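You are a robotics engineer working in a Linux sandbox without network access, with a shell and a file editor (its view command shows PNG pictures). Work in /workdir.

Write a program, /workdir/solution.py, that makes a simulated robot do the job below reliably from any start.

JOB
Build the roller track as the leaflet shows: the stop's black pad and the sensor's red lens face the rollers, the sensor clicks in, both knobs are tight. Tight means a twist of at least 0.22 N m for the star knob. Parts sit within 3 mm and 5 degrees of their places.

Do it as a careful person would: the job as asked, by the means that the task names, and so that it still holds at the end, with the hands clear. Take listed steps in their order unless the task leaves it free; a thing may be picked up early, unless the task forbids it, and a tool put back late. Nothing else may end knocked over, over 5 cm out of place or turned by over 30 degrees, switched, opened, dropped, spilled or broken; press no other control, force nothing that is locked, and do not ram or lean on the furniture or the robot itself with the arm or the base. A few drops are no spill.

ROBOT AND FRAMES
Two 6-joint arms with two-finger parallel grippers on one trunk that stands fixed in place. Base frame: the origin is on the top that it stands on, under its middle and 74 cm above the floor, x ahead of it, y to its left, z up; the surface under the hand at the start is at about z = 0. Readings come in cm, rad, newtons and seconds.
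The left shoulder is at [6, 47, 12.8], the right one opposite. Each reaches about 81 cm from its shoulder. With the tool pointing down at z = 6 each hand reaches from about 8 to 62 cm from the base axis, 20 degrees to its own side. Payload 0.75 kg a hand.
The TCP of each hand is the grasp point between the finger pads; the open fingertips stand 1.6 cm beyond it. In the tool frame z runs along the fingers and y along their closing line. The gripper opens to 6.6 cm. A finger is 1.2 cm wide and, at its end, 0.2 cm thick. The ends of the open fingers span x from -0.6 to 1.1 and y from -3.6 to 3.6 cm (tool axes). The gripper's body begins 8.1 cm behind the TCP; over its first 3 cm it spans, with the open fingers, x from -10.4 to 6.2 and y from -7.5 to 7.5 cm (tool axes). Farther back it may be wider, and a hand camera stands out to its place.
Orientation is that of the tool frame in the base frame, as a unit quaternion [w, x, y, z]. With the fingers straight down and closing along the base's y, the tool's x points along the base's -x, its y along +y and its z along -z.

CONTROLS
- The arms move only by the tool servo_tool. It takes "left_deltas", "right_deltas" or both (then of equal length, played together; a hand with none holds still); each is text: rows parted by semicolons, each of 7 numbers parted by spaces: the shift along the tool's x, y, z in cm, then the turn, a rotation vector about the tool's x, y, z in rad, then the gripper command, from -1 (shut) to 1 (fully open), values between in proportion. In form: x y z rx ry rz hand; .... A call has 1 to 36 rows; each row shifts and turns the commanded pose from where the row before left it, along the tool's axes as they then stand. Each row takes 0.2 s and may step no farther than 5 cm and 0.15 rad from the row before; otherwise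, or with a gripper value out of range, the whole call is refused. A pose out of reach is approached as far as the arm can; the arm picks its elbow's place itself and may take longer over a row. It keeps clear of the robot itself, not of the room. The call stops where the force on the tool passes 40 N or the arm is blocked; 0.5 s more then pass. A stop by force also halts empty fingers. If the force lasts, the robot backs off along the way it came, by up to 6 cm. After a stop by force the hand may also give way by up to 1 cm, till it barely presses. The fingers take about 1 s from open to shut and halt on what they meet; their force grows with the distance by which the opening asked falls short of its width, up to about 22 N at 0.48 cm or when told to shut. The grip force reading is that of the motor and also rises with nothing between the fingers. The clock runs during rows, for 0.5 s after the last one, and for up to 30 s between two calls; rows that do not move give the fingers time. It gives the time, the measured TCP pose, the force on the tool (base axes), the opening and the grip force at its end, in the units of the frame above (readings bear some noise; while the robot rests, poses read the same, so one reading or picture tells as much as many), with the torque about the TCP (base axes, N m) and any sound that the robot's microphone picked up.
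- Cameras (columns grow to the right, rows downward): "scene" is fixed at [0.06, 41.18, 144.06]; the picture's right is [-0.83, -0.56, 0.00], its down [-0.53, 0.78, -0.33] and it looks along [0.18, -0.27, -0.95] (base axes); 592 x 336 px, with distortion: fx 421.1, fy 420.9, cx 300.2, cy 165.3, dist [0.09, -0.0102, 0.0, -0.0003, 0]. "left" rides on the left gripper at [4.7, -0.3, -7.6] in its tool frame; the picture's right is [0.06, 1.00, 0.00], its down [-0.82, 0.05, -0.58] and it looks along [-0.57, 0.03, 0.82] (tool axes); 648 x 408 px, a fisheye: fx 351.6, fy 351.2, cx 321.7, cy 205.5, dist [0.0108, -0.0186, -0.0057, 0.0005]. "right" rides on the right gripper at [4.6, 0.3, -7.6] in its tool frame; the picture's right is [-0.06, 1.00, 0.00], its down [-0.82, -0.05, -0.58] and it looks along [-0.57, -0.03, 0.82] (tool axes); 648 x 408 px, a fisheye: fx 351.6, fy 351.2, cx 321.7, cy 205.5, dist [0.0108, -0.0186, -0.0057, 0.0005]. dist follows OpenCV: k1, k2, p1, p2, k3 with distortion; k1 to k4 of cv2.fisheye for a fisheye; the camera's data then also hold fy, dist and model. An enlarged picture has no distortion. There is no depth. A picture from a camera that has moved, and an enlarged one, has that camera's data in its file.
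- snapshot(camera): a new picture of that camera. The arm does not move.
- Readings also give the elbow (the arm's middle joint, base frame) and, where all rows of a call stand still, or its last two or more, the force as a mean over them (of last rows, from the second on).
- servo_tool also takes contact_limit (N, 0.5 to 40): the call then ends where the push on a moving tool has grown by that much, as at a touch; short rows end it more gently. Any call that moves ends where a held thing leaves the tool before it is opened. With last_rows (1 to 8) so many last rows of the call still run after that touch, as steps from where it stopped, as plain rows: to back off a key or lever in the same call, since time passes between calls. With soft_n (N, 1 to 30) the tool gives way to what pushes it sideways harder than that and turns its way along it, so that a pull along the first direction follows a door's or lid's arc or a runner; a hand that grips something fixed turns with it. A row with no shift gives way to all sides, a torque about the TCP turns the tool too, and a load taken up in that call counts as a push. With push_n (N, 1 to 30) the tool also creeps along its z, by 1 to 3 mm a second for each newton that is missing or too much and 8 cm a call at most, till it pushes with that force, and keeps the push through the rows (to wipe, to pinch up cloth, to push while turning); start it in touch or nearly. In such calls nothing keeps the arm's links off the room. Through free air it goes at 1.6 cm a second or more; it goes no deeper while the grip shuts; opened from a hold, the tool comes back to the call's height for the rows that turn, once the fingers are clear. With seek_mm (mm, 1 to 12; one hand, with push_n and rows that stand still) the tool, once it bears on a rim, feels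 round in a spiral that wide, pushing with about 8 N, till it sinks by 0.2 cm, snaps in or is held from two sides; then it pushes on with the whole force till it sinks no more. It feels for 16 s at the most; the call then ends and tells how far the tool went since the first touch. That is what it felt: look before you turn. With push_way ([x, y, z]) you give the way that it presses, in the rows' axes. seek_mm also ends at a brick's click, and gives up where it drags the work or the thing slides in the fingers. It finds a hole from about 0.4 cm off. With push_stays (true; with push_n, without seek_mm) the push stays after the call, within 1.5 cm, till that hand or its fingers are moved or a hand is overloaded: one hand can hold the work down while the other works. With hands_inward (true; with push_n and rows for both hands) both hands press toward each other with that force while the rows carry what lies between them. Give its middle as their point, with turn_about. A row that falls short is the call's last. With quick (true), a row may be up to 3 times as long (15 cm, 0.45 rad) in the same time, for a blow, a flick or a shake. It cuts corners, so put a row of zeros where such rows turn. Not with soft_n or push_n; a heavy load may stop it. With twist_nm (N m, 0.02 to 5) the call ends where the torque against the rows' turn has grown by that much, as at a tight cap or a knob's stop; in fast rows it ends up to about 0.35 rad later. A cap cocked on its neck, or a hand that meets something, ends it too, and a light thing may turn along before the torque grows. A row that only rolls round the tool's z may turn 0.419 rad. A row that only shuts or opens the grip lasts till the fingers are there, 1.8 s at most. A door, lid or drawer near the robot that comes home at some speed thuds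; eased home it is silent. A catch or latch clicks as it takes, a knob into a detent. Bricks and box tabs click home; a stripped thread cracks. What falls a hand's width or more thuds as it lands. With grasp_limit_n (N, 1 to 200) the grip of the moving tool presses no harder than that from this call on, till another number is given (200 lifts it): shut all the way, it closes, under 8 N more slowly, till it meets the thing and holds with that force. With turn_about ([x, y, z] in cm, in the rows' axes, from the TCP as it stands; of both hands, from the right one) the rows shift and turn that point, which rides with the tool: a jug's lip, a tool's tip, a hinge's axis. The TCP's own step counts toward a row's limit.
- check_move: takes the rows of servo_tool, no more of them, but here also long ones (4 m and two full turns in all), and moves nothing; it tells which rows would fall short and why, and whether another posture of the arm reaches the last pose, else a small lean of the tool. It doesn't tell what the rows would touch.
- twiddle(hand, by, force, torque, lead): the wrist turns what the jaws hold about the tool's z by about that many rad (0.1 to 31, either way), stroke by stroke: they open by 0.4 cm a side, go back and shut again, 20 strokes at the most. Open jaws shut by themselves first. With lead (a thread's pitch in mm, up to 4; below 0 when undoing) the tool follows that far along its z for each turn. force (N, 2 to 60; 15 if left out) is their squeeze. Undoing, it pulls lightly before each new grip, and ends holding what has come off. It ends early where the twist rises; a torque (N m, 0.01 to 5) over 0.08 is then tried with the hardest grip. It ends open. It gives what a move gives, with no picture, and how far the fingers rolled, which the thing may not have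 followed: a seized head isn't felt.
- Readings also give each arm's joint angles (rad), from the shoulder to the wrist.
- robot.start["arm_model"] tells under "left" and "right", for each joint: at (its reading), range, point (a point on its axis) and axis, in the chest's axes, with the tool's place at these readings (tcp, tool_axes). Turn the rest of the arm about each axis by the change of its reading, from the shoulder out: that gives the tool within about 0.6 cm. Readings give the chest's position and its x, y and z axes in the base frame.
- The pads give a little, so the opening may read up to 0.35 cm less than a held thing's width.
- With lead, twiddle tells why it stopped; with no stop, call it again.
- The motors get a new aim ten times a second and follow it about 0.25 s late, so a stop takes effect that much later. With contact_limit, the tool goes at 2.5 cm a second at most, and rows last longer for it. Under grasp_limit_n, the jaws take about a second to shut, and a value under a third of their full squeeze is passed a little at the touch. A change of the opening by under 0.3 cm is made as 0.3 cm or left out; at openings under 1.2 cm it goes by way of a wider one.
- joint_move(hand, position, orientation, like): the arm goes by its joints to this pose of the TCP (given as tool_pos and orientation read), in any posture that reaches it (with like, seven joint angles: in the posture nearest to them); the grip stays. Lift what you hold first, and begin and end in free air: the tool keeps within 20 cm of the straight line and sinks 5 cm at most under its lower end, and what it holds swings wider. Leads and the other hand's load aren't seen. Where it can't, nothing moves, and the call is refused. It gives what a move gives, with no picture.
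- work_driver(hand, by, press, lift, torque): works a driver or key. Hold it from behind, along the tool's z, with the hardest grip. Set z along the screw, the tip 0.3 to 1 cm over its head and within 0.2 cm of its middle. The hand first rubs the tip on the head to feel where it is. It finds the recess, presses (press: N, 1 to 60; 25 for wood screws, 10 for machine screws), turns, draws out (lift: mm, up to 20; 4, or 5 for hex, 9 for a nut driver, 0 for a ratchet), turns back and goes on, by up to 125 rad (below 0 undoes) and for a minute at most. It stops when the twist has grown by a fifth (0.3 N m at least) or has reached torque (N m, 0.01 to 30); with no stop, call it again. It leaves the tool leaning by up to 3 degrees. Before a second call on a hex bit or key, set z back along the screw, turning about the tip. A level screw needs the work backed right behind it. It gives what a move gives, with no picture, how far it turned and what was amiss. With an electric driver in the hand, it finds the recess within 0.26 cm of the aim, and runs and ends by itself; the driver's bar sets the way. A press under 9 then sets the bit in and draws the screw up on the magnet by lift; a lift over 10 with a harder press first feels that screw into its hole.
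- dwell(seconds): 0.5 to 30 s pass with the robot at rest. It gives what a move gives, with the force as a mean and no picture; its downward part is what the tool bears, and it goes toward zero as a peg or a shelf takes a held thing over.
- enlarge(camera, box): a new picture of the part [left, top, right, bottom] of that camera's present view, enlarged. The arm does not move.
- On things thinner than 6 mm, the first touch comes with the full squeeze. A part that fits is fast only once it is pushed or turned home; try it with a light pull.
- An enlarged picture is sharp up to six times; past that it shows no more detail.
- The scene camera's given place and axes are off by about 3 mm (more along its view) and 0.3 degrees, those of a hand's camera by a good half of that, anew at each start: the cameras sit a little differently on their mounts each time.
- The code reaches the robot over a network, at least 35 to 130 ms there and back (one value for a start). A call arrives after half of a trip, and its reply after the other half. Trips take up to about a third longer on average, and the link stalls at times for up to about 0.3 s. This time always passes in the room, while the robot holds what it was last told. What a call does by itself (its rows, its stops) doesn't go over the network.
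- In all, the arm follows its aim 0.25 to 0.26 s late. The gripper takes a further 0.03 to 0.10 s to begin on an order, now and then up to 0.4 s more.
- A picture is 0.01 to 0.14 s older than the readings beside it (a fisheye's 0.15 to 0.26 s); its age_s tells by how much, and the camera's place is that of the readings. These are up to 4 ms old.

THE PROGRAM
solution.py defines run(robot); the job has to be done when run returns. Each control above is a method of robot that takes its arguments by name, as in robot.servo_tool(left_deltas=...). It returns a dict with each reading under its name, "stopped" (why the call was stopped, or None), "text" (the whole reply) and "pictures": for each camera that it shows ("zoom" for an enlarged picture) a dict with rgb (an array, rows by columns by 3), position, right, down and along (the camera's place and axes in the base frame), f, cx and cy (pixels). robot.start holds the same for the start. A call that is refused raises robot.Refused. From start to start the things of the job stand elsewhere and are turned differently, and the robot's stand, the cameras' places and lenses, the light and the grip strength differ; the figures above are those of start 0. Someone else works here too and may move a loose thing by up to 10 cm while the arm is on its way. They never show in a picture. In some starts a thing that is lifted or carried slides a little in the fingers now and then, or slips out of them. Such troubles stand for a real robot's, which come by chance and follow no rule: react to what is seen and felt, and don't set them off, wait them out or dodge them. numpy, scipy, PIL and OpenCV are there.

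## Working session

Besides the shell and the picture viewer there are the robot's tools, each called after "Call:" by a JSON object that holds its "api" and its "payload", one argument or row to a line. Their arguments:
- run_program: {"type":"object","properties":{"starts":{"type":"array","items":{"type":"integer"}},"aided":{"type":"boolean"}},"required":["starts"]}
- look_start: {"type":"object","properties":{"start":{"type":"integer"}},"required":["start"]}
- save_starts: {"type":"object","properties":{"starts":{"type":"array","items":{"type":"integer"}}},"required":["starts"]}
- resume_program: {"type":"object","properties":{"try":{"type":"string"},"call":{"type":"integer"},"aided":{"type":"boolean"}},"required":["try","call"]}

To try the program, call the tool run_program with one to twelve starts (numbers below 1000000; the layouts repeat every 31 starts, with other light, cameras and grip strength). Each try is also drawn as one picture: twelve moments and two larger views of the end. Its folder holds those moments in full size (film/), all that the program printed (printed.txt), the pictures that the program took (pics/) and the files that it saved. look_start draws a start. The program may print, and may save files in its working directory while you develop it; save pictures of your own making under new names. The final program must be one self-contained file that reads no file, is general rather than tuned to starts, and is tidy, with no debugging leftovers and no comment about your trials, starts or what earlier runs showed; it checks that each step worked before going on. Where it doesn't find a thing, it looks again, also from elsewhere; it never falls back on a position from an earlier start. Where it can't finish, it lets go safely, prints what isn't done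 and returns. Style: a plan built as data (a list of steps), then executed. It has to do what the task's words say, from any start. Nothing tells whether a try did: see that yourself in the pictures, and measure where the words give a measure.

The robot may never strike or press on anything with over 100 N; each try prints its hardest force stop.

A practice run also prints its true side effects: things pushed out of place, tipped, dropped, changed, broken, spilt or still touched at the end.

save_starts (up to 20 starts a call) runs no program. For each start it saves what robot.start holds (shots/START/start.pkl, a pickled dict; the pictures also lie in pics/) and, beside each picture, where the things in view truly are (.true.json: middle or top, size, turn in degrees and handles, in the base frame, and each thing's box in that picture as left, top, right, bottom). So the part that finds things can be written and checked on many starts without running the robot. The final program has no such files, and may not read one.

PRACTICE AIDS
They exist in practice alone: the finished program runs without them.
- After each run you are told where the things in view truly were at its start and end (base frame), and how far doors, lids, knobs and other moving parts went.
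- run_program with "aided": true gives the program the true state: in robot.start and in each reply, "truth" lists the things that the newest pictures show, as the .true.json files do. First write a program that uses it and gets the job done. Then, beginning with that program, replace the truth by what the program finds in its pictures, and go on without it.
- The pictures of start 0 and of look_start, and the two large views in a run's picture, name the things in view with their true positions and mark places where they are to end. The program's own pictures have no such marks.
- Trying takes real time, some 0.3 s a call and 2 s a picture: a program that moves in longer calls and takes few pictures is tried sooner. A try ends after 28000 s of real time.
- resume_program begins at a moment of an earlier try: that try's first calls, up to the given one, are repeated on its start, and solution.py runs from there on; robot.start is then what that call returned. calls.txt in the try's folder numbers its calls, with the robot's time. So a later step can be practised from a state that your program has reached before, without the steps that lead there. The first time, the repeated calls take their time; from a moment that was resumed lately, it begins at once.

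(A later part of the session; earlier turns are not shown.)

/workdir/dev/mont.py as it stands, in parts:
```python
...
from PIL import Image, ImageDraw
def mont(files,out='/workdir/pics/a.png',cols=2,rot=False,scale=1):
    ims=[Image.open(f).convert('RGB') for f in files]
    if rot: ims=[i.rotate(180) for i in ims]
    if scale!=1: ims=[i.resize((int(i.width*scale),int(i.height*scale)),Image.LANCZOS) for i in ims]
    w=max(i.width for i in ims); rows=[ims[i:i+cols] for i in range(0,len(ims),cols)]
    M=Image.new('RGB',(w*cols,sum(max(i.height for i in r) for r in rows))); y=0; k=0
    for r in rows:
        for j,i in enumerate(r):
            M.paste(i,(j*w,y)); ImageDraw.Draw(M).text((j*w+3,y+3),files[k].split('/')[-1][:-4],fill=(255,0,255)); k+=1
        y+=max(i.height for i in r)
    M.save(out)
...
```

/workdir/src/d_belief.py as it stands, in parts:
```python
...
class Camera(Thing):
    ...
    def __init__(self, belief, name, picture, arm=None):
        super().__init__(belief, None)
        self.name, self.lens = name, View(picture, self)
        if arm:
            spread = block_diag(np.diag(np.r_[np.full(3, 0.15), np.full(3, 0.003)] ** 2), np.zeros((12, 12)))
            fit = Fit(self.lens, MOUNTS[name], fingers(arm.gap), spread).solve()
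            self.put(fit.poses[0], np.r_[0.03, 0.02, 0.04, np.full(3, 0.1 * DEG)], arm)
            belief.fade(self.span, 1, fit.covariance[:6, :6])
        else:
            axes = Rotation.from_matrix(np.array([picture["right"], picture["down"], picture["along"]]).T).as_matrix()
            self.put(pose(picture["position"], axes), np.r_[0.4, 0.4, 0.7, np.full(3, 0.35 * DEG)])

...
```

Call:
{"api": "run_program", "payload": {
  "starts": [16,17,18,19,20]
}}

```text
start 16: the program ran to its end; ended at 1236 s after 746 calls; force stops 0; side effects: none; picture: runs/041_start16/film.png
truly, at the start (base frame, cm): track frame middle [28.7, 3.7, 3.2], turned 177.0 degrees; steel roller middle [36.0, 35.4, 2.2], turned -95.0 degrees; steel roller middle [21.2, -21.2, 2.2], turned -87.0 degrees; steel roller middle [35.0, 24.2, 2.2], turned -95.0 degrees; steel roller middle [21.7, -32.3, 2.2], turned -87.0 degrees; brake roller middle [35.5, 29.8, 2.2], turned -95.0 degrees; brake roller middle [21.5, -26.7, 2.2], turned -87.0 degrees; end stop middle [33.6, -45.0, 2.5], turned -91.0 degrees; guide rail middle [60.0, 38.0, 0.8], turned -99.0 degrees; guide rail middle [45.4, -26.8, 0.8], turned 87.0 degrees; star knob middle [32.0, 47.2, 1.3], turned 12.0 degrees; star knob middle [21.1, 47.3, 1.3], turned -164.0 degrees; photo sensor middle [55.0, -23.3, 1.0], turned 18.0 degrees; roller cradle middle [21.5, -26.8, 1.3], turned -87.0 degrees; roller cradle middle [35.5, 29.7, 1.3], turned -95.0 degrees; leaflet middle [69.3, 1.1, 13.3], turned -90.0 degrees
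truly, at the end (base frame, cm): track frame middle [28.7, 3.7, 3.2], turned 177.0 degrees; steel roller middle [33.3, 4.9, 3.4], turned 177.0 degrees; steel roller middle [37.8, 4.7, 3.4], turned 177.0 degrees; steel roller middle [42.4, 4.4, 3.4], turned 177.0 degrees; steel roller middle [28.7, 5.2, 3.4], turned 177.0 degrees; brake roller middle [24.1, 5.4, 3.4], turned 177.0 degrees; brake roller middle [19.5, 5.7, 3.4], turned -3.0 degrees; end stop middle [14.9, 6.0, 3.9], turned 177.0 degrees; guide rail middle [31.6, 16.5, 4.9], turned 177.0 degrees; guide rail middle [30.3, -6.3, 4.9], turned -3.0 degrees; star knob middle [30.3, -6.4, 6.9], turned 22.0 degrees; star knob middle [31.6, 16.4, 6.9], turned 145.0 degrees; photo sensor middle [16.5, -8.6, 4.3], turned 177.0 degrees; roller cradle middle [35.5, 29.8, 1.3], turned -95.0 degrees; roller cradle middle [21.4, -26.8, 1.3], turned -87.0 degrees
steel roller in slot 2: the steel roller has slipped out
The roller track is built.

start 17: the program ran to its end; ended at 1438 s after 845 calls; force stops 0; side effects: none; picture: runs/041_start17/film.png
truly, at the start (base frame, cm): track frame middle [23.3, 4.4, 3.2], turned 0.0 degrees; steel roller middle [28.2, 38.2, 2.2], turned -76.0 degrees; steel roller middle [27.8, -14.5, 2.2], turned -91.0 degrees; steel roller middle [30.8, 27.3, 2.2], turned -76.0 degrees; steel roller middle [27.6, -25.7, 2.2], turned -91.0 degrees; brake roller middle [29.5, 32.8, 2.2], turned -76.0 degrees; brake roller middle [27.7, -20.1, 2.2], turned -91.0 degrees; end stop middle [32.6, -31.2, 2.5], turned 91.0 degrees; guide rail middle [48.3, 29.4, 0.8], turned -94.0 degrees; guide rail middle [44.7, -3.1, 0.8], turned 95.0 degrees; star knob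 middle [36.5, 50.3, 1.3], turned 177.0 degrees; star knob middle [22.5, 49.4, 1.3], turned 104.0 degrees; photo sensor middle [37.6, -36.9, 1.0], turned 116.0 degrees; roller cradle middle [27.7, -20.2, 1.3], turned -91.0 degrees; roller cradle middle [29.5, 32.7, 1.3], turned -76.0 degrees; leaflet middle [62.6, 17.8, 13.3], turned -92.0 degrees
truly, at the end (base frame, cm): track frame middle [23.3, 4.4, 3.2], turned 0.0 degrees; steel roller middle [23.3, 2.9, 3.4], turned 180.0 degrees; steel roller middle [9.5, 3.0, 3.4], turned 0.0 degrees; steel roller middle [14.1, 2.9, 3.4], turned 180.0 degrees; steel roller middle [18.7, 3.1, 3.4], turned 0.0 degrees; brake roller middle [32.5, 2.8, 3.4], turned 180.0 degrees; brake roller middle [27.9, 3.0, 3.4], turned 0.0 degrees; end stop middle [37.1, 2.8, 3.9], turned 0.0 degrees; guide rail middle [20.9, -8.5, 4.9], turned 180.0 degrees; guide rail middle [21.0, 14.4, 4.9], turned 0.0 degrees; star knob middle [21.0, -8.5, 6.9], turned 101.0 degrees; star knob middle [21.1, 14.3, 6.9], turned -16.0 degrees; photo sensor middle [34.8, 17.3, 4.3], turned 0.0 degrees; roller cradle middle [29.5, 33.0, 1.3], turned -76.0 degrees; roller cradle middle [27.6, -20.2, 1.3], turned -91.0 degrees; leaflet middle [62.6, 17.8, 13.3], turned -92.0 degrees
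brake roller in slot 5: the brake roller has slipped out
The roller track is built.

start 18: the program ran to its end; ended at 1092 s after 691 calls; force stops 0; side effects: none; picture: runs/041_start18/film.png
truly, at the start (base frame, cm): track frame middle [29.5, 4.1, 3.2], turned -4.0 degrees; steel roller middle [27.4, 34.6, 2.2], turned -90.0 degrees; steel roller middle [27.4, -20.3, 2.2], turned -87.0 degrees; steel roller middle [27.4, 23.4, 2.2], turned -90.0 degrees; steel roller middle [27.9, -31.5, 2.2], turned -87.0 degrees; brake roller middle [27.4, 29.0, 2.2], turned -90.0 degrees; brake roller middle [27.7, -25.9, 2.2], turned -87.0 degrees; end stop middle [38.9, -46.4, 2.5], turned -89.0 degrees; guide rail middle [53.8, 23.0, 0.8], turned -91.0 degrees; guide rail middle [52.7, -7.5, 0.8], turned -89.0 degrees; star knob middle [41.8, 46.1, 1.3], turned -175.0 degrees; star knob middle [53.4, 45.8, 1.3], turned 117.0 degrees; photo sensor middle [52.5, -24.5, 1.0], turned 90.0 degrees; roller cradle middle [27.7, -25.9, 1.3], turned -87.0 degrees; roller cradle middle [27.4, 29.0, 1.3], turned -90.0 degrees; leaflet middle [66.5, -5.3, 13.3], turned -91.0 degrees
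truly, at the end (base frame, cm): track frame middle [29.5, 4.2, 3.2], turned -5.0 degrees; steel roller middle [24.8, 3.1, 3.4], turned 175.0 degrees; steel roller middle [20.3, 3.6, 3.4], turned -5.0 degrees; steel roller middle [15.7, 3.8, 3.4], turned 175.0 degrees; steel roller middle [29.4, 2.8, 3.4], turned -5.0 degrees; brake roller middle [34.0, 2.3, 3.4], turned 175.0 degrees; brake roller middle [38.5, 2.1, 3.4], turned -5.0 degrees; end stop middle [43.2, 1.6, 3.9], turned -5.0 degrees; guide rail middle [28.1, 14.3, 4.9], turned -5.0 degrees; guide rail middle [26.2, -8.4, 4.9], turned -5.0 degrees; star knob middle [28.1, 14.3, 6.9], turned 79.0 degrees; star knob middle [26.2, -8.4, 6.9], turned -39.0 degrees; photo sensor middle [42.0, 16.2, 4.3], turned -5.0 degrees; roller cradle middle [27.4, 29.1, 1.3], turned -90.0 degrees; roller cradle middle [27.7, -26.0, 1.3], turned -87.0 degrees
The roller track is built.

start 19: the program ran to its end; ended at 1191 s after 744 calls; force stops 0; side effects: none; picture: runs/041_start19/film.png
truly, at the start (base frame, cm): track frame middle [27.6, 1.5, 3.2], turned 174.0 degrees; steel roller middle [23.8, 36.9, 2.2], turned -68.0 degrees; steel roller middle [34.1, -21.6, 2.2], turned -92.0 degrees; steel roller middle [27.9, 26.5, 2.2], turned -68.0 degrees; steel roller middle [33.7, -32.8, 2.2], turned -92.0 degrees; brake roller middle [25.8, 31.7, 2.2], turned -68.0 degrees; brake roller middle [33.9, -27.2, 2.2], turned -92.0 degrees; end stop middle [29.2, -42.7, 2.5], turned 91.0 degrees; guide rail middle [55.6, 39.1, 0.8], turned 33.0 degrees; guide rail middle [51.0, 3.6, 0.8], turned -84.0 degrees; star knob middle [21.0, 51.4, 1.3], turned -69.0 degrees; star knob middle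 [39.0, 54.7, 1.3], turned 58.0 degrees; photo sensor middle [61.7, -27.0, 1.0], turned -16.0 degrees; roller cradle middle [33.9, -27.3, 1.3], turned -92.0 degrees; roller cradle middle [25.9, 31.7, 1.3], turned -68.0 degrees; leaflet middle [67.5, 2.0, 13.3], turned -86.0 degrees
truly, at the end (base frame, cm): track frame middle [27.6, 1.6, 3.2], turned 174.0 degrees; steel roller middle [27.7, 3.1, 3.4], turned 174.0 degrees; steel roller middle [41.4, 1.6, 3.4], turned -6.0 degrees; steel roller middle [36.8, 2.1, 3.4], turned 174.0 degrees; steel roller middle [32.2, 2.6, 3.4], turned -6.0 degrees; brake roller middle [23.1, 3.5, 3.4], turned 174.0 degrees; brake roller middle [18.5, 3.9, 3.4], turned -6.0 degrees; end stop middle [13.9, 4.4, 3.9], turned 174.0 degrees; guide rail middle [31.1, 14.1, 4.9], turned -6.0 degrees; guide rail middle [28.8, -8.5, 4.9], turned -6.0 degrees; star knob middle [28.8, -8.5, 6.9], turned -158.0 degrees; star knob middle [31.1, 14.2, 6.9], turned 18.0 degrees; photo sensor middle [14.9, -10.1, 4.3], turned 174.0 degrees; roller cradle middle [25.9, 31.7, 1.3], turned -68.0 degrees; roller cradle middle [33.9, -27.3, 1.3], turned -92.0 degrees
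sensor clicked in: the sensor is not where it was
The roller track is built.

start 20: the program ran to its end; ended at 1229 s after 768 calls; force stops 0; side effects: none; picture: runs/041_start20/film.png
truly, at the start (base frame, cm): track frame middle [27.6, -5.4, 3.2], turned 176.0 degrees; steel roller middle [22.8, 27.3, 2.2], turned -93.0 degrees; steel roller middle [34.7, -31.6, 2.2], turned -86.0 degrees; steel roller middle [22.3, 16.2, 2.2], turned -93.0 degrees; steel roller middle [35.5, -42.8, 2.2], turned -86.0 degrees; brake roller middle [22.6, 21.7, 2.2], turned -93.0 degrees; brake roller middle [35.1, -37.2, 2.2], turned -86.0 degrees; end stop middle [42.7, -49.6, 2.5], turned -89.0 degrees; guide rail middle [50.5, 9.9, 0.8], turned -97.0 degrees; guide rail middle [53.2, -26.7, 0.8], turned 79.0 degrees; star knob middle [56.4, 38.5, 1.3], turned 164.0 degrees; star knob middle [24.9, 38.9, 1.3], turned 126.0 degrees; photo sensor middle [46.4, -54.0, 1.0], turned -78.0 degrees; roller cradle middle [35.1, -37.3, 1.3], turned -86.0 degrees; roller cradle middle [22.6, 21.7, 1.3], turned -93.0 degrees
truly, at the end (base frame, cm): track frame middle [27.6, -5.4, 3.2], turned 176.0 degrees; steel roller middle [32.2, -4.3, 3.4], turned 176.0 degrees; steel roller middle [41.4, -4.9, 3.4], turned -4.0 degrees; steel roller middle [36.8, -4.8, 3.4], turned 176.0 degrees; steel roller middle [27.7, -4.1, 3.4], turned -4.0 degrees; brake roller middle [23.0, -3.8, 3.4], turned 176.0 degrees; brake roller middle [18.4, -3.3, 3.4], turned -4.0 degrees; end stop middle [13.9, -2.9, 3.9], turned 176.0 degrees; guide rail middle [30.8, 7.2, 4.9], turned 176.0 degrees; guide rail middle [29.1, -15.6, 4.9], turned -4.0 degrees; star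 knob middle [30.7, 7.2, 6.9], turned 21.0 degrees; star knob middle [29.1, -15.6, 6.9], turned 22.0 degrees; photo sensor middle [15.2, -17.6, 4.3], turned 175.0 degrees; roller cradle middle [35.1, -37.3, 1.3], turned -86.0 degrees; roller cradle middle [22.6, 21.8, 1.3], turned -93.0 degrees
steel roller in slot 4: the steel roller is not where it was
The roller track is built.
```

```bash
cd /workdir; ls runs/041_start16/pics | head -12; cat runs/041_start16/pics/000_left.json | head -c 700; echo; cat > dev/leaf.py <<'E'
# leaf.py RUN:x,y,yaw ... -> pics/a.png : rectified leaflets
import sys,glob,json,numpy as np,cv2
out=[]
for a in sys.argv[1:]:
    run,p=a.split(':'); x,y,yaw=map(float,p.split(',')); t=np.radians(yaw+90)
    R=np.array([[np.cos(t),-np.sin(t),0],[np.sin(t),np.cos(t),0],[0,0,1]])
    W,H=630,450
    u,v=np.meshgrid(np.linspace(22,-22,W),np.linspace(1.03,-0.03,H))
    P=np.stack([-9.6+v*14.95,u,0.3+v*26.2],-1)@R.T+(x,y,0)
    best=None
    for f in sorted(glob.glob('/workdir/runs/%s/pics/*.json'%run)):
        if 'true' in f or 'scene' in f: continue
        c=json.load(open(f)); c=c.get('camera',c)
        if 'position' not in c: continue
        def proj(P):
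            X=(P-c['position'])@np.array([c['right'],c['down'],c['along']]).T; r=np.hypot(X[...,0],X[...,1]); th=np.arctan2(r,X[...,2])
            if 'zoom' in f: d=np.tan(np.clip(th,0,1.5))
            else: k=c['dist']; d=th*(1+k[0]*th**2+k[1]*th**4+k[2]*th**6+k[3]*th**8)
            return np.stack([X[...,0]/r*d*c['f']+c['cx'],X[...,1]/r*d*c['f']+c['cy']],-1).astype(np.float32)
        q=proj(P[::30,::30]); im=cv2.imread(f[:-4]+'png')
        s=cv2.remap(im,q,None,cv2.INTER_LINEAR).astype(float); ok=(s.min(-1)>110)&(np.ptp(s,axis=-1)<60)
        du,dv=np.gradient(q,axis=(0,1)); sc=np.linalg.svd(np.stack([du,dv],-1),compute_uv=False)[...,1]
        m=(ok*np.minimum(sc,25)**0.7)[7:].sum()*1.5+(ok*np.minimum(sc,25)**0.7)[:7].sum()
        if best is None or m>best[0]: best=(m,cv2.remap(im,proj(P),None,cv2.INTER_CUBIC))
    cv2.putText(best[1],run,(4,16),0,0.6,(255,0,255),2); out.append(best[1])
while len(out)%3: out.append(out[0]*0)
cv2.imwrite('/workdir/pics/a.png',np.vstack([np.hstack(out[i:i+3]) for i in range(0,len(out),3)]))
E
python3 dev/leaf.py 041_start16:69.3,1.1,-90 041_start17:62.6,17.8,-92 041_start18:66.5,-5.3,-91 041_start19:67.5,2,-86 041_start20:68,-5,-90
```

```text
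000_left.json
000_left.png
000_right.json
000_right.png
000_scene.json
000_scene.png
008_scene.json
008_scene.png
009_zoom.json
009_zoom.png
013_left.json
013_left.png
{"position": [29.26, 10.08, 29.61], "right": [-0.0525, 0.9985, 0.019], "down": [0.8251, 0.0327, 0.564], "along": [0.5625, 0.0452, -0.8255], "f": 351.6, "cx": 321.7, "cy": 205.5, "fy": 351.2, "dist": [0.0108, -0.0186, -0.0057, 0.0005], "model": "fisheye", "age_s": 0.213}
```

View /workdir/pics/a.png

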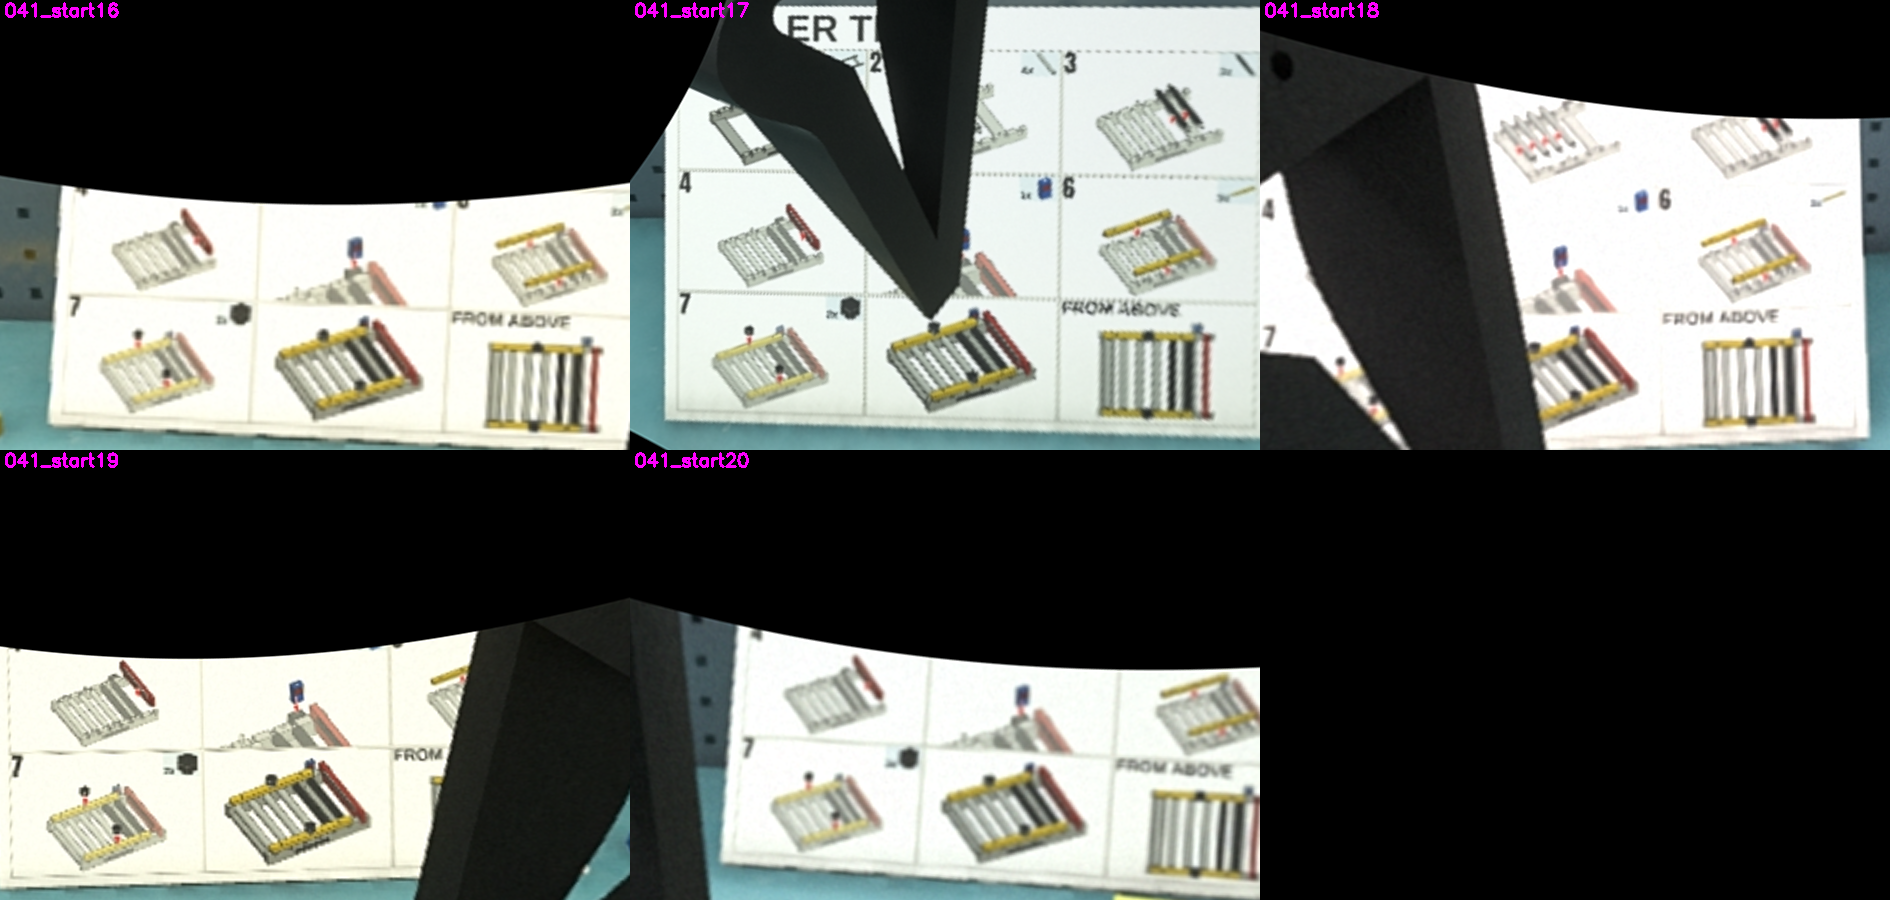

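Call:
{"api": "run_program", "payload": {
  "starts": [21,22,23,24,25,26,27,28,29,30]
}}

```text
start 21: the program ran to its end; ended at 1372 s after 793 calls; force stops 0; side effects: none; picture: runs/042_start21/film.png
truly, at the start (base frame, cm): track frame middle [30.2, -1.0, 3.2], turned -83.0 degrees; steel roller middle [27.0, 33.8, 2.2], turned -85.0 degrees; steel roller middle [31.0, -24.4, 2.2], turned -83.0 degrees; steel roller middle [27.9, 22.7, 2.2], turned -85.0 degrees; steel roller middle [32.4, -35.5, 2.2], turned -83.0 degrees; brake roller middle [27.4, 28.2, 2.2], turned -85.0 degrees; brake roller middle [31.7, -29.9, 2.2], turned -83.0 degrees; end stop middle [33.8, -46.9, 2.5], turned 93.0 degrees; guide rail middle [50.8, 20.2, 0.8], turned -88.0 degrees; guide rail middle [50.4, -10.2, 0.8], turned 86.0 degrees; star knob middle [42.3, 41.8, 1.3], turned 102.0 degrees; star knob middle [38.1, 49.0, 1.3], turned -141.0 degrees; photo sensor middle [56.3, -33.1, 1.0], turned 115.0 degrees; roller cradle middle [31.7, -30.0, 1.3], turned -83.0 degrees; roller cradle middle [27.4, 28.2, 1.3], turned -85.0 degrees; leaflet middle [64.1, -2.4, 13.3], turned -92.0 degrees
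truly, at the end (base frame, cm): track frame middle [30.1, -0.9, 3.2], turned -83.0 degrees; steel roller middle [27.6, 8.0, 3.4], turned -83.0 degrees; steel roller middle [28.2, 3.4, 3.4], turned 97.0 degrees; steel roller middle [27.1, 12.5, 3.4], turned -83.0 degrees; steel roller middle [28.7, -1.1, 3.4], turned -83.0 degrees; brake roller middle [29.9, -10.3, 3.4], turned 97.0 degrees; brake roller middle [29.2, -5.7, 3.4], turned -83.0 degrees; end stop middle [30.3, -14.9, 3.9], turned -83.0 degrees; guide rail middle [17.2, -0.3, 4.9], turned -83.0 degrees; guide rail middle [39.8, 2.5, 4.9], turned 97.0 degrees; star knob middle [39.8, 2.5, 6.9], turned -71.0 degrees; star knob middle [17.2, -0.3, 6.9], turned -170.0 degrees; photo sensor middle [44.4, -10.7, 4.3], turned -83.0 degrees; roller cradle middle [31.7, -30.0, 1.3], turned -83.0 degrees; roller cradle middle [27.4, 28.2, 1.3], turned -85.0 degrees
guide rail 2 on its pins: the guide rail has slipped out
star knob 1 tight: the star knob is not where it was
The roller track is built.

start 22: the program ran to its end; ended at 1560 s after 708 calls; force stops 0; side effects: none; picture: runs/042_start22/film.png
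truly, at the start (base frame, cm): track frame middle [32.3, -0.5, 3.2], turned -93.0 degrees; steel roller middle [32.4, 35.4, 2.2], turned -96.0 degrees; steel roller middle [30.8, -25.3, 2.2], turned -90.0 degrees; steel roller middle [31.2, 24.2, 2.2], turned -96.0 degrees; steel roller middle [30.9, -36.5, 2.2], turned -90.0 degrees; brake roller middle [31.8, 29.8, 2.2], turned -96.0 degrees; brake roller middle [30.8, -30.9, 2.2], turned -90.0 degrees; end stop middle [26.5, -53.8, 2.5], turned -147.0 degrees; guide rail middle [57.4, 36.8, 0.8], turned 112.0 degrees; guide rail middle [54.1, -17.5, 0.8], turned -96.0 degrees; star knob middle [29.4, 46.1, 1.3], turned -68.0 degrees; star knob middle [37.8, 44.8, 1.3], turned 147.0 degrees; photo sensor middle [61.8, -27.4, 1.0], turned 34.0 degrees; roller cradle middle [30.8, -31.0, 1.3], turned -90.0 degrees; roller cradle middle [31.8, 29.7, 1.3], turned -96.0 degrees; leaflet middle [68.9, -2.0, 13.3], turned -90.0 degrees
truly, at the end (base frame, cm): track frame middle [32.3, -0.5, 3.2], turned -93.0 degrees; steel roller middle [31.3, 8.7, 3.4], turned -93.0 degrees; steel roller middle [31.1, 4.1, 3.4], turned 87.0 degrees; steel roller middle [31.7, 13.2, 3.4], turned -93.0 degrees; steel roller middle [30.8, -0.5, 3.4], turned 87.0 degrees; brake roller middle [30.3, -9.7, 3.4], turned 87.0 degrees; brake roller middle [30.7, -5.1, 3.4], turned 87.0 degrees; end stop middle [30.1, -14.3, 3.9], turned -93.0 degrees; guide rail middle [19.6, 2.5, 4.9], turned -93.0 degrees; guide rail middle [42.3, 1.2, 4.9], turned -93.0 degrees; star knob middle [29.4, 46.1, 1.3], turned -68.0 degrees; star knob middle [37.8, 44.8, 1.3], turned 147.0 degrees; photo sensor middle [44.5, -12.7, 4.3], turned -94.0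 degrees; roller cradle middle [30.8, -31.0, 1.3], turned -90.0 degrees; roller cradle middle [31.8, 29.7, 1.3], turned -96.0 degrees
star knob 1 tight: no way is seen to bring the star knob to its place
star knob 1 tight: no way is seen to bring the star knob to its place
star knob 1 tight: no way is seen to bring the star knob to its place
star knob 1 tight: no way is seen to bring the star knob to its place
star knob 1 tight: no way is seen to bring the star knob to its place
star knob 1 tight: no way is seen to bring the star knob to its place
star knob 1 tight: no way is seen to bring the star knob to its place
star knob 1 tight: no way is seen to bring the star knob to its place
star knob 1 tight: no way is seen to bring the star knob to its place
star knob 1 tight: no way is seen to bring the star knob to its place
star knob 1 tight: no way is seen to bring the star knob to its place
star knob 1 tight: no way is seen to bring the star knob to its place
Not done: star knob 1 tight, star knob 2 tight

start 23: the program ran to its end; ended at 8192 s after 4083 calls; force stops 0; side effects: none; picture: runs/042_start23/film.png
truly, at the start (base frame, cm): track frame middle [35.2, 3.9, 3.2], turned -87.0 degrees; steel roller middle [33.0, 38.0, 2.2], turned -89.0 degrees; steel roller middle [28.2, -18.4, 2.2], turned -84.0 degrees; steel roller middle [33.2, 26.8, 2.2], turned -89.0 degrees; steel roller middle [29.4, -29.6, 2.2], turned -84.0 degrees; brake roller middle [33.1, 32.4, 2.2], turned -89.0 degrees; brake roller middle [28.8, -24.0, 2.2], turned -84.0 degrees; end stop middle [55.2, -37.8, 2.5], turned -68.0 degrees; guide rail middle [53.7, 23.9, 0.8], turned -86.0 degrees; guide rail middle [53.8, -7.0, 0.8], turned -89.0 degrees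; star knob middle [33.5, 55.2, 1.3], turned 178.0 degrees; star knob middle [9.5, 33.6, 1.3], turned -112.0 degrees; photo sensor middle [45.6, -23.8, 1.0], turned 134.0 degrees; roller cradle middle [28.8, -24.1, 1.3], turned -84.0 degrees; roller cradle middle [33.1, 32.3, 1.3], turned -89.0 degrees; leaflet middle [68.5, 11.0, 13.3], turned -88.0 degrees
truly, at the end (base frame, cm): track frame middle [35.2, 4.0, 3.2], turned -86.0 degrees; steel roller middle [33.2, 13.0, 3.4], turned 94.0 degrees; steel roller middle [33.5, 8.5, 3.4], turned 94.0 degrees; steel roller middle [32.8, 17.6, 3.4], turned -86.0 degrees; steel roller middle [33.8, 3.9, 3.4], turned 94.0 degrees; brake roller middle [34.3, -5.3, 3.4], turned 94.0 degrees; brake roller middle [34.0, -0.8, 3.4], turned -86.0 degrees; end stop middle [34.7, -9.9, 3.9], turned -86.0 degrees; guide rail middle [22.2, 5.4, 4.9], turned -86.0 degrees; guide rail middle [45.0, 6.9, 4.9], turned -86.0 degrees; star knob middle [45.0, 6.9, 6.9], turned 75.0 degrees; star knob middle [9.5, 33.6, 1.3], turned -112.0 degrees; photo sensor middle [48.9, -6.6, 4.3], turned -86.0 degrees; roller cradle middle [33.1, 32.3, 1.3], turned -89.0 degrees; roller cradle middle [28.8, -24.1, 1.3], turned -84.0 degrees
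sensor clicked in: the sensor is not where it was
star knob 2 tight: no star knob is to be seen
star knob 2 tight: no star knob is to be seen
star knob 2 tight: no star knob is to be seen
star knob 2 tight: no star knob is to be seen
star knob 2 tight: no star knob is to be seen
star knob 2 tight: no star knob is to be seen
star knob 2 tight: no star knob is to be seen
star knob 2 tight: no star knob is to be seen
star knob 2 tight: no star knob is to be seen
star knob 2 tight: no star knob is to be seen
star knob 2 tight: no star knob is to be seen
star knob 2 tight: no star knob is to be seen
Not done: star knob 2 tight

start 24: the program ran to its end; ended at 1191 s after 737 calls; force stops 0; side effects: none; picture: runs/042_start24/film.png
truly, at the start (base frame, cm): track frame middle [33.8, 3.1, 3.2], turned -96.0 degrees; steel roller middle [37.9, 36.8, 2.2], turned -91.0 degrees; steel roller middle [32.5, -20.6, 2.2], turned -88.0 degrees; steel roller middle [37.6, 25.6, 2.2], turned -91.0 degrees; steel roller middle [32.8, -31.8, 2.2], turned -88.0 degrees; brake roller middle [37.8, 31.2, 2.2], turned -91.0 degrees; brake roller middle [32.7, -26.2, 2.2], turned -88.0 degrees; end stop middle [38.1, -39.6, 2.5], turned -87.0 degrees; guide rail middle [53.4, 22.0, 0.8], turned -92.0 degrees; guide rail middle [53.4, -12.6, 0.8], turned -91.0 degrees; star knob middle [17.4, 37.9, 1.3], turned 105.0 degrees; star knob middle [36.3, 51.7, 1.3], turned -73.0 degrees; photo sensor middle [58.9, -33.4, 1.0], turned 110.0 degrees; roller cradle middle [32.7, -26.3, 1.3], turned -88.0 degrees; roller cradle middle [37.8, 31.1, 1.3], turned -91.0 degrees; leaflet middle [67.4, 3.0, 13.3], turned -88.0 degrees
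truly, at the end (base frame, cm): track frame middle [33.6, 3.3, 3.2], turned -96.0 degrees; steel roller middle [33.1, 12.6, 3.4], turned -96.0 degrees; steel roller middle [32.7, 8.0, 3.4], turned 84.0 degrees; steel roller middle [33.7, 17.1, 3.4], turned -96.0 degrees; steel roller middle [32.1, 3.4, 3.4], turned -96.0 degrees; brake roller middle [31.2, -5.7, 3.4], turned 84.0 degrees; brake roller middle [31.6, -1.1, 3.4], turned 84.0 degrees; end stop middle [30.8, -10.3, 3.9], turned -96.0 degrees; guide rail middle [21.1, 6.9, 4.9], turned 84.0 degrees; guide rail middle [43.8, 4.5, 4.9], turned -96.0 degrees; star knob middle [43.7, 4.5, 6.9], turned 139.0 degrees; star knob middle [21.1, 6.9, 6.9], turned -38.0 degrees; photo sensor middle [45.3, -9.5, 4.3], turned -96.0 degrees; roller cradle middle [37.8, 31.2, 1.3], turned -92.0 degrees; roller cradle middle [32.7, -26.3, 1.3], turned -88.0 degrees
steel roller in slot 1: the steel roller has slipped out
The roller track is built.

start 25: the program ran to its end; ended at 1205 s after 733 calls; force stops 0; side effects: none; picture: runs/042_start25/film.png
truly, at the start (base frame, cm): track frame middle [31.9, -7.1, 3.2], turned -85.0 degrees; steel roller middle [22.5, 29.9, 2.2], turned -62.0 degrees; steel roller middle [31.0, -29.0, 2.2], turned -89.0 degrees; steel roller middle [27.6, 20.0, 2.2], turned -62.0 degrees; steel roller middle [31.1, -40.2, 2.2], turned -89.0 degrees; brake roller middle [25.1, 24.9, 2.2], turned -62.0 degrees; brake roller middle [31.0, -34.6, 2.2], turned -89.0 degrees; end stop middle [32.2, -56.5, 2.5], turned -160.0 degrees; guide rail middle [50.9, 22.9, 0.8], turned 86.0 degrees; guide rail middle [53.2, -4.8, 0.8], turned -99.0 degrees; star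 knob middle [38.5, 46.2, 1.3], turned 111.0 degrees; star knob middle [30.7, 45.1, 1.3], turned -4.0 degrees; photo sensor middle [51.9, -35.1, 1.0], turned 105.0 degrees; roller cradle middle [31.0, -34.7, 1.3], turned -89.0 degrees; roller cradle middle [25.1, 24.9, 1.3], turned -62.0 degrees; leaflet middle [68.9, -7.0, 13.3], turned -90.0 degrees
truly, at the end (base frame, cm): track frame middle [31.8, -7.1, 3.2], turned -85.0 degrees; steel roller middle [29.7, 1.9, 3.4], turned -85.0 degrees; steel roller middle [30.2, -2.6, 3.4], turned -85.0 degrees; steel roller middle [29.4, 6.5, 3.4], turned 95.0 degrees; steel roller middle [30.4, -7.3, 3.4], turned -85.0 degrees; brake roller middle [31.1, -16.5, 3.4], turned -85.0 degrees; brake roller middle [30.8, -11.9, 3.4], turned -85.0 degrees; end stop middle [31.6, -21.1, 3.9], turned -85.0 degrees; guide rail middle [18.9, -5.9, 4.9], turned 95.0 degrees; guide rail middle [41.6, -4.0, 4.9], turned -85.0 degrees; star knob middle [18.9, -5.9, 6.9], turned 44.0 degrees; star knob middle [41.6, -4.0, 6.9], turned 0.0 degrees; photo sensor middle [45.7, -17.5, 4.3], turned -84.0 degrees; roller cradle middle [31.0, -34.7, 1.3], turned -89.0 degrees; roller cradle middle [25.1, 24.9, 1.3], turned -62.0 degrees
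The roller track is built.

start 26: the program ran to its end; ended at 1255 s after 748 calls; force stops 0; side effects: none; picture: runs/042_start26/film.png
truly, at the start (base frame, cm): track frame middle [35.2, 3.4, 3.2], turned -94.0 degrees; steel roller middle [30.6, 39.2, 2.2], turned -91.0 degrees; steel roller middle [34.7, -19.5, 2.2], turned -87.0 degrees; steel roller middle [30.4, 28.0, 2.2], turned -91.0 degrees; steel roller middle [35.3, -30.7, 2.2], turned -87.0 degrees; brake roller middle [30.5, 33.6, 2.2], turned -91.0 degrees; brake roller middle [35.0, -25.1, 2.2], turned -87.0 degrees; end stop middle [40.6, -40.6, 2.5], turned 78.0 degrees; guide rail middle [54.1, 23.8, 0.8], turned -88.0 degrees; guide rail middle [54.5, -6.7, 0.8], turned -89.0 degrees; star knob middle [21.6, 49.3, 1.3], turned -38.0 degrees; star knob middle [47.2, 46.1, 1.3], turned 137.0 degrees; photo sensor middle [60.7, -25.5, 1.0], turned 71.0 degrees; roller cradle middle [35.0, -25.2, 1.3], turned -87.0 degrees; roller cradle middle [30.5, 33.6, 1.3], turned -91.0 degrees; leaflet middle [67.3, 6.3, 13.3], turned -89.0 degrees
truly, at the end (base frame, cm): track frame middle [35.1, 3.4, 3.2], turned -94.0 degrees; steel roller middle [34.4, 12.6, 3.4], turned -94.0 degrees; steel roller middle [34.1, 8.0, 3.4], turned 86.0 degrees; steel roller middle [34.8, 17.2, 3.4], turned -94.0 degrees; steel roller middle [33.7, 3.4, 3.4], turned -94.0 degrees; brake roller middle [33.0, -5.7, 3.4], turned 86.0 degrees; brake roller middle [33.4, -1.1, 3.4], turned 86.0 degrees; end stop middle [32.8, -10.3, 3.9], turned -94.0 degrees; guide rail middle [22.5, 6.6, 4.9], turned 86.0 degrees; guide rail middle [45.2, 4.9, 4.9], turned -94.0 degrees; star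 knob middle [22.5, 6.6, 6.9], turned -67.0 degrees; star knob middle [45.3, 4.9, 6.9], turned 32.0 degrees; photo sensor middle [47.2, -9.0, 4.3], turned -94.0 degrees; roller cradle middle [30.4, 33.7, 1.3], turned -91.0 degrees; roller cradle middle [35.0, -25.2, 1.3], turned -87.0 degrees
The roller track is built.

start 27: the program ran to its end; ended at 1146 s after 708 calls; force stops 0; side effects: none; picture: runs/042_start27/film.png
truly, at the start (base frame, cm): track frame middle [32.4, -2.3, 3.2], turned 3.0 degrees; steel roller middle [22.4, 32.6, 2.2], turned -79.0 degrees; steel roller middle [32.9, -21.7, 2.2], turned -87.0 degrees; steel roller middle [24.6, 21.6, 2.2], turned -79.0 degrees; steel roller middle [33.4, -32.9, 2.2], turned -87.0 degrees; brake roller middle [23.5, 27.1, 2.2], turned -79.0 degrees; brake roller middle [33.2, -27.3, 2.2], turned -87.0 degrees; end stop middle [38.8, -47.0, 2.5], turned 89.0 degrees; guide rail middle [54.5, 16.8, 0.8], turned 80.0 degrees; guide rail middle [53.0, -19.9, 0.8], turned -90.0 degrees; star knob middle [43.0, 35.5, 1.3], turned -22.0 degrees; star knob middle [21.8, 43.7, 1.3], turned -74.0 degrees; photo sensor middle [57.9, -31.3, 1.0], turned -113.0 degrees; roller cradle middle [33.2, -27.3, 1.3], turned -87.0 degrees; roller cradle middle [23.5, 27.0, 1.3], turned -79.0 degrees; leaflet middle [69.8, -4.7, 13.3], turned -90.0 degrees
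truly, at the end (base frame, cm): track frame middle [32.4, -2.3, 3.2], turned 3.0 degrees; steel roller middle [32.5, -3.8, 3.4], turned 3.0 degrees; steel roller middle [18.8, -4.3, 3.4], turned 3.0 degrees; steel roller middle [23.4, -4.2, 3.4], turned -177.0 degrees; steel roller middle [27.9, -4.0, 3.4], turned 3.0 degrees; brake roller middle [41.7, -3.3, 3.4], turned 3.0 degrees; brake roller middle [37.1, -3.6, 3.4], turned 3.0 degrees; end stop middle [46.4, -3.0, 3.9], turned 3.0 degrees; guide rail middle [29.7, 7.5, 4.9], turned -177.0 degrees; guide rail middle [30.8, -15.2, 4.9], turned -177.0 degrees; star knob middle [29.7, 7.6, 6.9], turned -30.0 degrees; star knob middle [30.8, -15.2, 6.9], turned 177.0 degrees; photo sensor middle [43.2, 11.2, 4.3], turned 2.0 degrees; roller cradle middle [33.2, -27.3, 1.3], turned -87.0 degrees; roller cradle middle [23.5, 27.2, 1.3], turned -79.0 degrees
The roller track is built.

start 28: the program ran to its end; ended at 1243 s after 714 calls; force stops 0; side effects: none; picture: runs/042_start28/film.png
truly, at the start (base frame, cm): track frame middle [33.5, 0.0, 3.2], turned 2.0 degrees; steel roller middle [31.6, 37.4, 2.2], turned -89.0 degrees; steel roller middle [32.2, -20.4, 2.2], turned -94.0 degrees; steel roller middle [31.9, 26.2, 2.2], turned -89.0 degrees; steel roller middle [31.4, -31.6, 2.2], turned -94.0 degrees; brake roller middle [31.7, 31.8, 2.2], turned -89.0 degrees; brake roller middle [31.8, -26.0, 2.2], turned -94.0 degrees; end stop middle [43.3, -42.6, 2.5], turned -93.0 degrees; guide rail middle [53.8, 23.0, 0.8], turned -91.0 degrees; guide rail middle [53.0, -5.0, 0.8], turned -90.0 degrees; star knob middle [27.6, 45.7, 1.3], turned 98.0 degrees; star knob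 middle [42.9, 45.4, 1.3], turned -21.0 degrees; photo sensor middle [51.7, -32.6, 1.0], turned -52.0 degrees; roller cradle middle [31.8, -26.1, 1.3], turned -94.0 degrees; roller cradle middle [31.7, 31.7, 1.3], turned -89.0 degrees; leaflet middle [68.3, -4.9, 13.3], turned -86.0 degrees
truly, at the end (base frame, cm): track frame middle [33.5, 0.1, 3.2], turned 2.0 degrees; steel roller middle [33.6, -1.4, 3.4], turned -178.0 degrees; steel roller middle [19.8, -1.9, 3.4], turned 2.0 degrees; steel roller middle [24.3, -1.8, 3.4], turned -178.0 degrees; steel roller middle [29.0, -1.5, 3.4], turned 2.0 degrees; brake roller middle [42.7, -1.0, 3.4], turned 2.0 degrees; brake roller middle [38.1, -1.3, 3.4], turned 2.0 degrees; end stop middle [47.4, -0.8, 3.9], turned 2.0 degrees; guide rail middle [30.8, 9.9, 4.9], turned -178.0 degrees; guide rail middle [31.8, -12.9, 4.9], turned 2.0 degrees; star knob middle [30.8, 9.9, 6.9], turned 147.0 degrees; star knob middle [31.7, -12.8, 6.9], turned -1.0 degrees; photo sensor middle [44.4, 13.5, 4.3], turned 3.0 degrees; roller cradle middle [31.7, 31.8, 1.3], turned -88.0 degrees; roller cradle middle [31.8, -26.2, 1.3], turned -94.0 degrees
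guide rail 2 on its pins: the guide rail has been moved
The roller track is built.

start 29: the program ran to its end; ended at 1291 s after 756 calls; force stops 0; side effects: none; picture: runs/042_start29/film.png
truly, at the start (base frame, cm): track frame middle [34.2, -5.8, 3.2], turned 91.0 degrees; steel roller middle [24.1, 27.9, 2.2], turned -91.0 degrees; steel roller middle [36.5, -27.8, 2.2], turned -96.0 degrees; steel roller middle [23.9, 16.7, 2.2], turned -91.0 degrees; steel roller middle [35.3, -39.0, 2.2], turned -96.0 degrees; brake roller middle [24.0, 22.3, 2.2], turned -91.0 degrees; brake roller middle [35.9, -33.4, 2.2], turned -96.0 degrees; end stop middle [29.1, -59.4, 2.5], turned 36.0 degrees; guide rail middle [65.9, 16.8, 0.8], turned 173.0 degrees; guide rail middle [53.8, -17.0, 0.8], turned -89.0 degrees; star knob middle [40.3, 37.3, 1.3], turned -64.0 degrees; star knob middle [31.6, 35.2, 1.3], turned -72.0 degrees; photo sensor middle [57.7, -37.5, 1.0], turned -171.0 degrees; roller cradle middle [24.0, 22.2, 1.3], turned -91.0 degrees; roller cradle middle [35.9, -33.5, 1.3], turned -96.0 degrees; leaflet middle [67.0, -8.9, 13.3], turned -88.0 degrees
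truly, at the end (base frame, cm): track frame middle [34.2, -5.8, 3.2], turned 91.0 degrees; steel roller middle [35.6, -5.7, 3.4], turned 91.0 degrees; steel roller middle [35.9, -19.5, 3.4], turned -89.0 degrees; steel roller middle [35.6, -10.4, 3.4], turned 91.0 degrees; steel roller middle [35.8, -14.9, 3.4], turned -89.0 degrees; brake roller middle [35.6, -1.1, 3.4], turned -89.0 degrees; brake roller middle [35.4, 3.4, 3.4], turned 91.0 degrees; end stop middle [35.2, 8.1, 3.9], turned 91.0 degrees; guide rail middle [47.1, -7.9, 4.9], turned 91.0 degrees; guide rail middle [24.2, -8.3, 4.9], turned 91.0 degrees; star knob middle [47.0, -7.8, 6.9], turned -79.0 degrees; star knob middle [24.2, -8.3, 6.9], turned 146.0 degrees; photo sensor middle [20.9, 5.3, 4.3], turned 92.0 degrees; roller cradle middle [35.9, -33.5, 1.3], turned -96.0 degrees; roller cradle middle [24.0, 22.2, 1.3], turned -91.0 degrees
sensor clicked in: the sensor is not where it was
The roller track is built.

start 30: the program ran to its end; ended at 1068 s after 667 calls; force stops 0; side effects: none; picture: runs/042_start30/film.png
truly, at the start (base frame, cm): track frame middle [32.2, 3.3, 3.2], turned -91.0 degrees; steel roller middle [31.6, 36.6, 2.2], turned -90.0 degrees; steel roller middle [33.5, -19.9, 2.2], turned -90.0 degrees; steel roller middle [31.6, 25.4, 2.2], turned -90.0 degrees; steel roller middle [33.5, -31.1, 2.2], turned -90.0 degrees; brake roller middle [31.6, 31.0, 2.2], turned -90.0 degrees; brake roller middle [33.5, -25.5, 2.2], turned -90.0 degrees; end stop middle [27.0, -42.6, 2.5], turned 60.0 degrees; guide rail middle [51.0, 23.4, 0.8], turned -90.0 degrees; guide rail middle [51.1, -9.8, 0.8], turned -97.0 degrees; star knob middle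 [25.5, 48.0, 1.3], turned 168.0 degrees; star knob middle [48.1, 43.4, 1.3], turned -33.0 degrees; photo sensor middle [46.9, -39.4, 1.0], turned 38.0 degrees; roller cradle middle [33.5, -25.5, 1.3], turned -90.0 degrees; roller cradle middle [31.6, 30.9, 1.3], turned -90.0 degrees; leaflet middle [67.5, 4.8, 13.3], turned -94.0 degrees
truly, at the end (base frame, cm): track frame middle [32.1, 3.3, 3.2], turned -91.0 degrees; steel roller middle [30.8, 12.4, 3.4], turned -91.0 degrees; steel roller middle [30.8, 7.9, 3.4], turned 89.0 degrees; steel roller middle [30.9, 17.1, 3.4], turned -91.0 degrees; steel roller middle [30.7, 3.3, 3.4], turned -91.0 degrees; brake roller middle [30.6, -5.9, 3.4], turned 89.0 degrees; brake roller middle [30.7, -1.3, 3.4], turned 89.0 degrees; end stop middle [30.5, -10.6, 3.9], turned -91.0 degrees; guide rail middle [19.3, 5.7, 4.9], turned 89.0 degrees; guide rail middle [42.2, 5.5, 4.9], turned -91.0 degrees; star knob middle [19.3, 5.7, 6.9], turned 177.0 degrees; star knob middle [42.1, 5.4, 6.9], turned -36.0 degrees; photo sensor middle [45.0, -8.3, 4.3], turned -91.0 degrees; roller cradle middle [31.6, 31.0, 1.3], turned -90.0 degrees; roller cradle middle [33.5, -25.4, 1.3], turned -90.0 degrees
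steel roller in slot 4: the steel roller has slipped out
The roller track is built.
```

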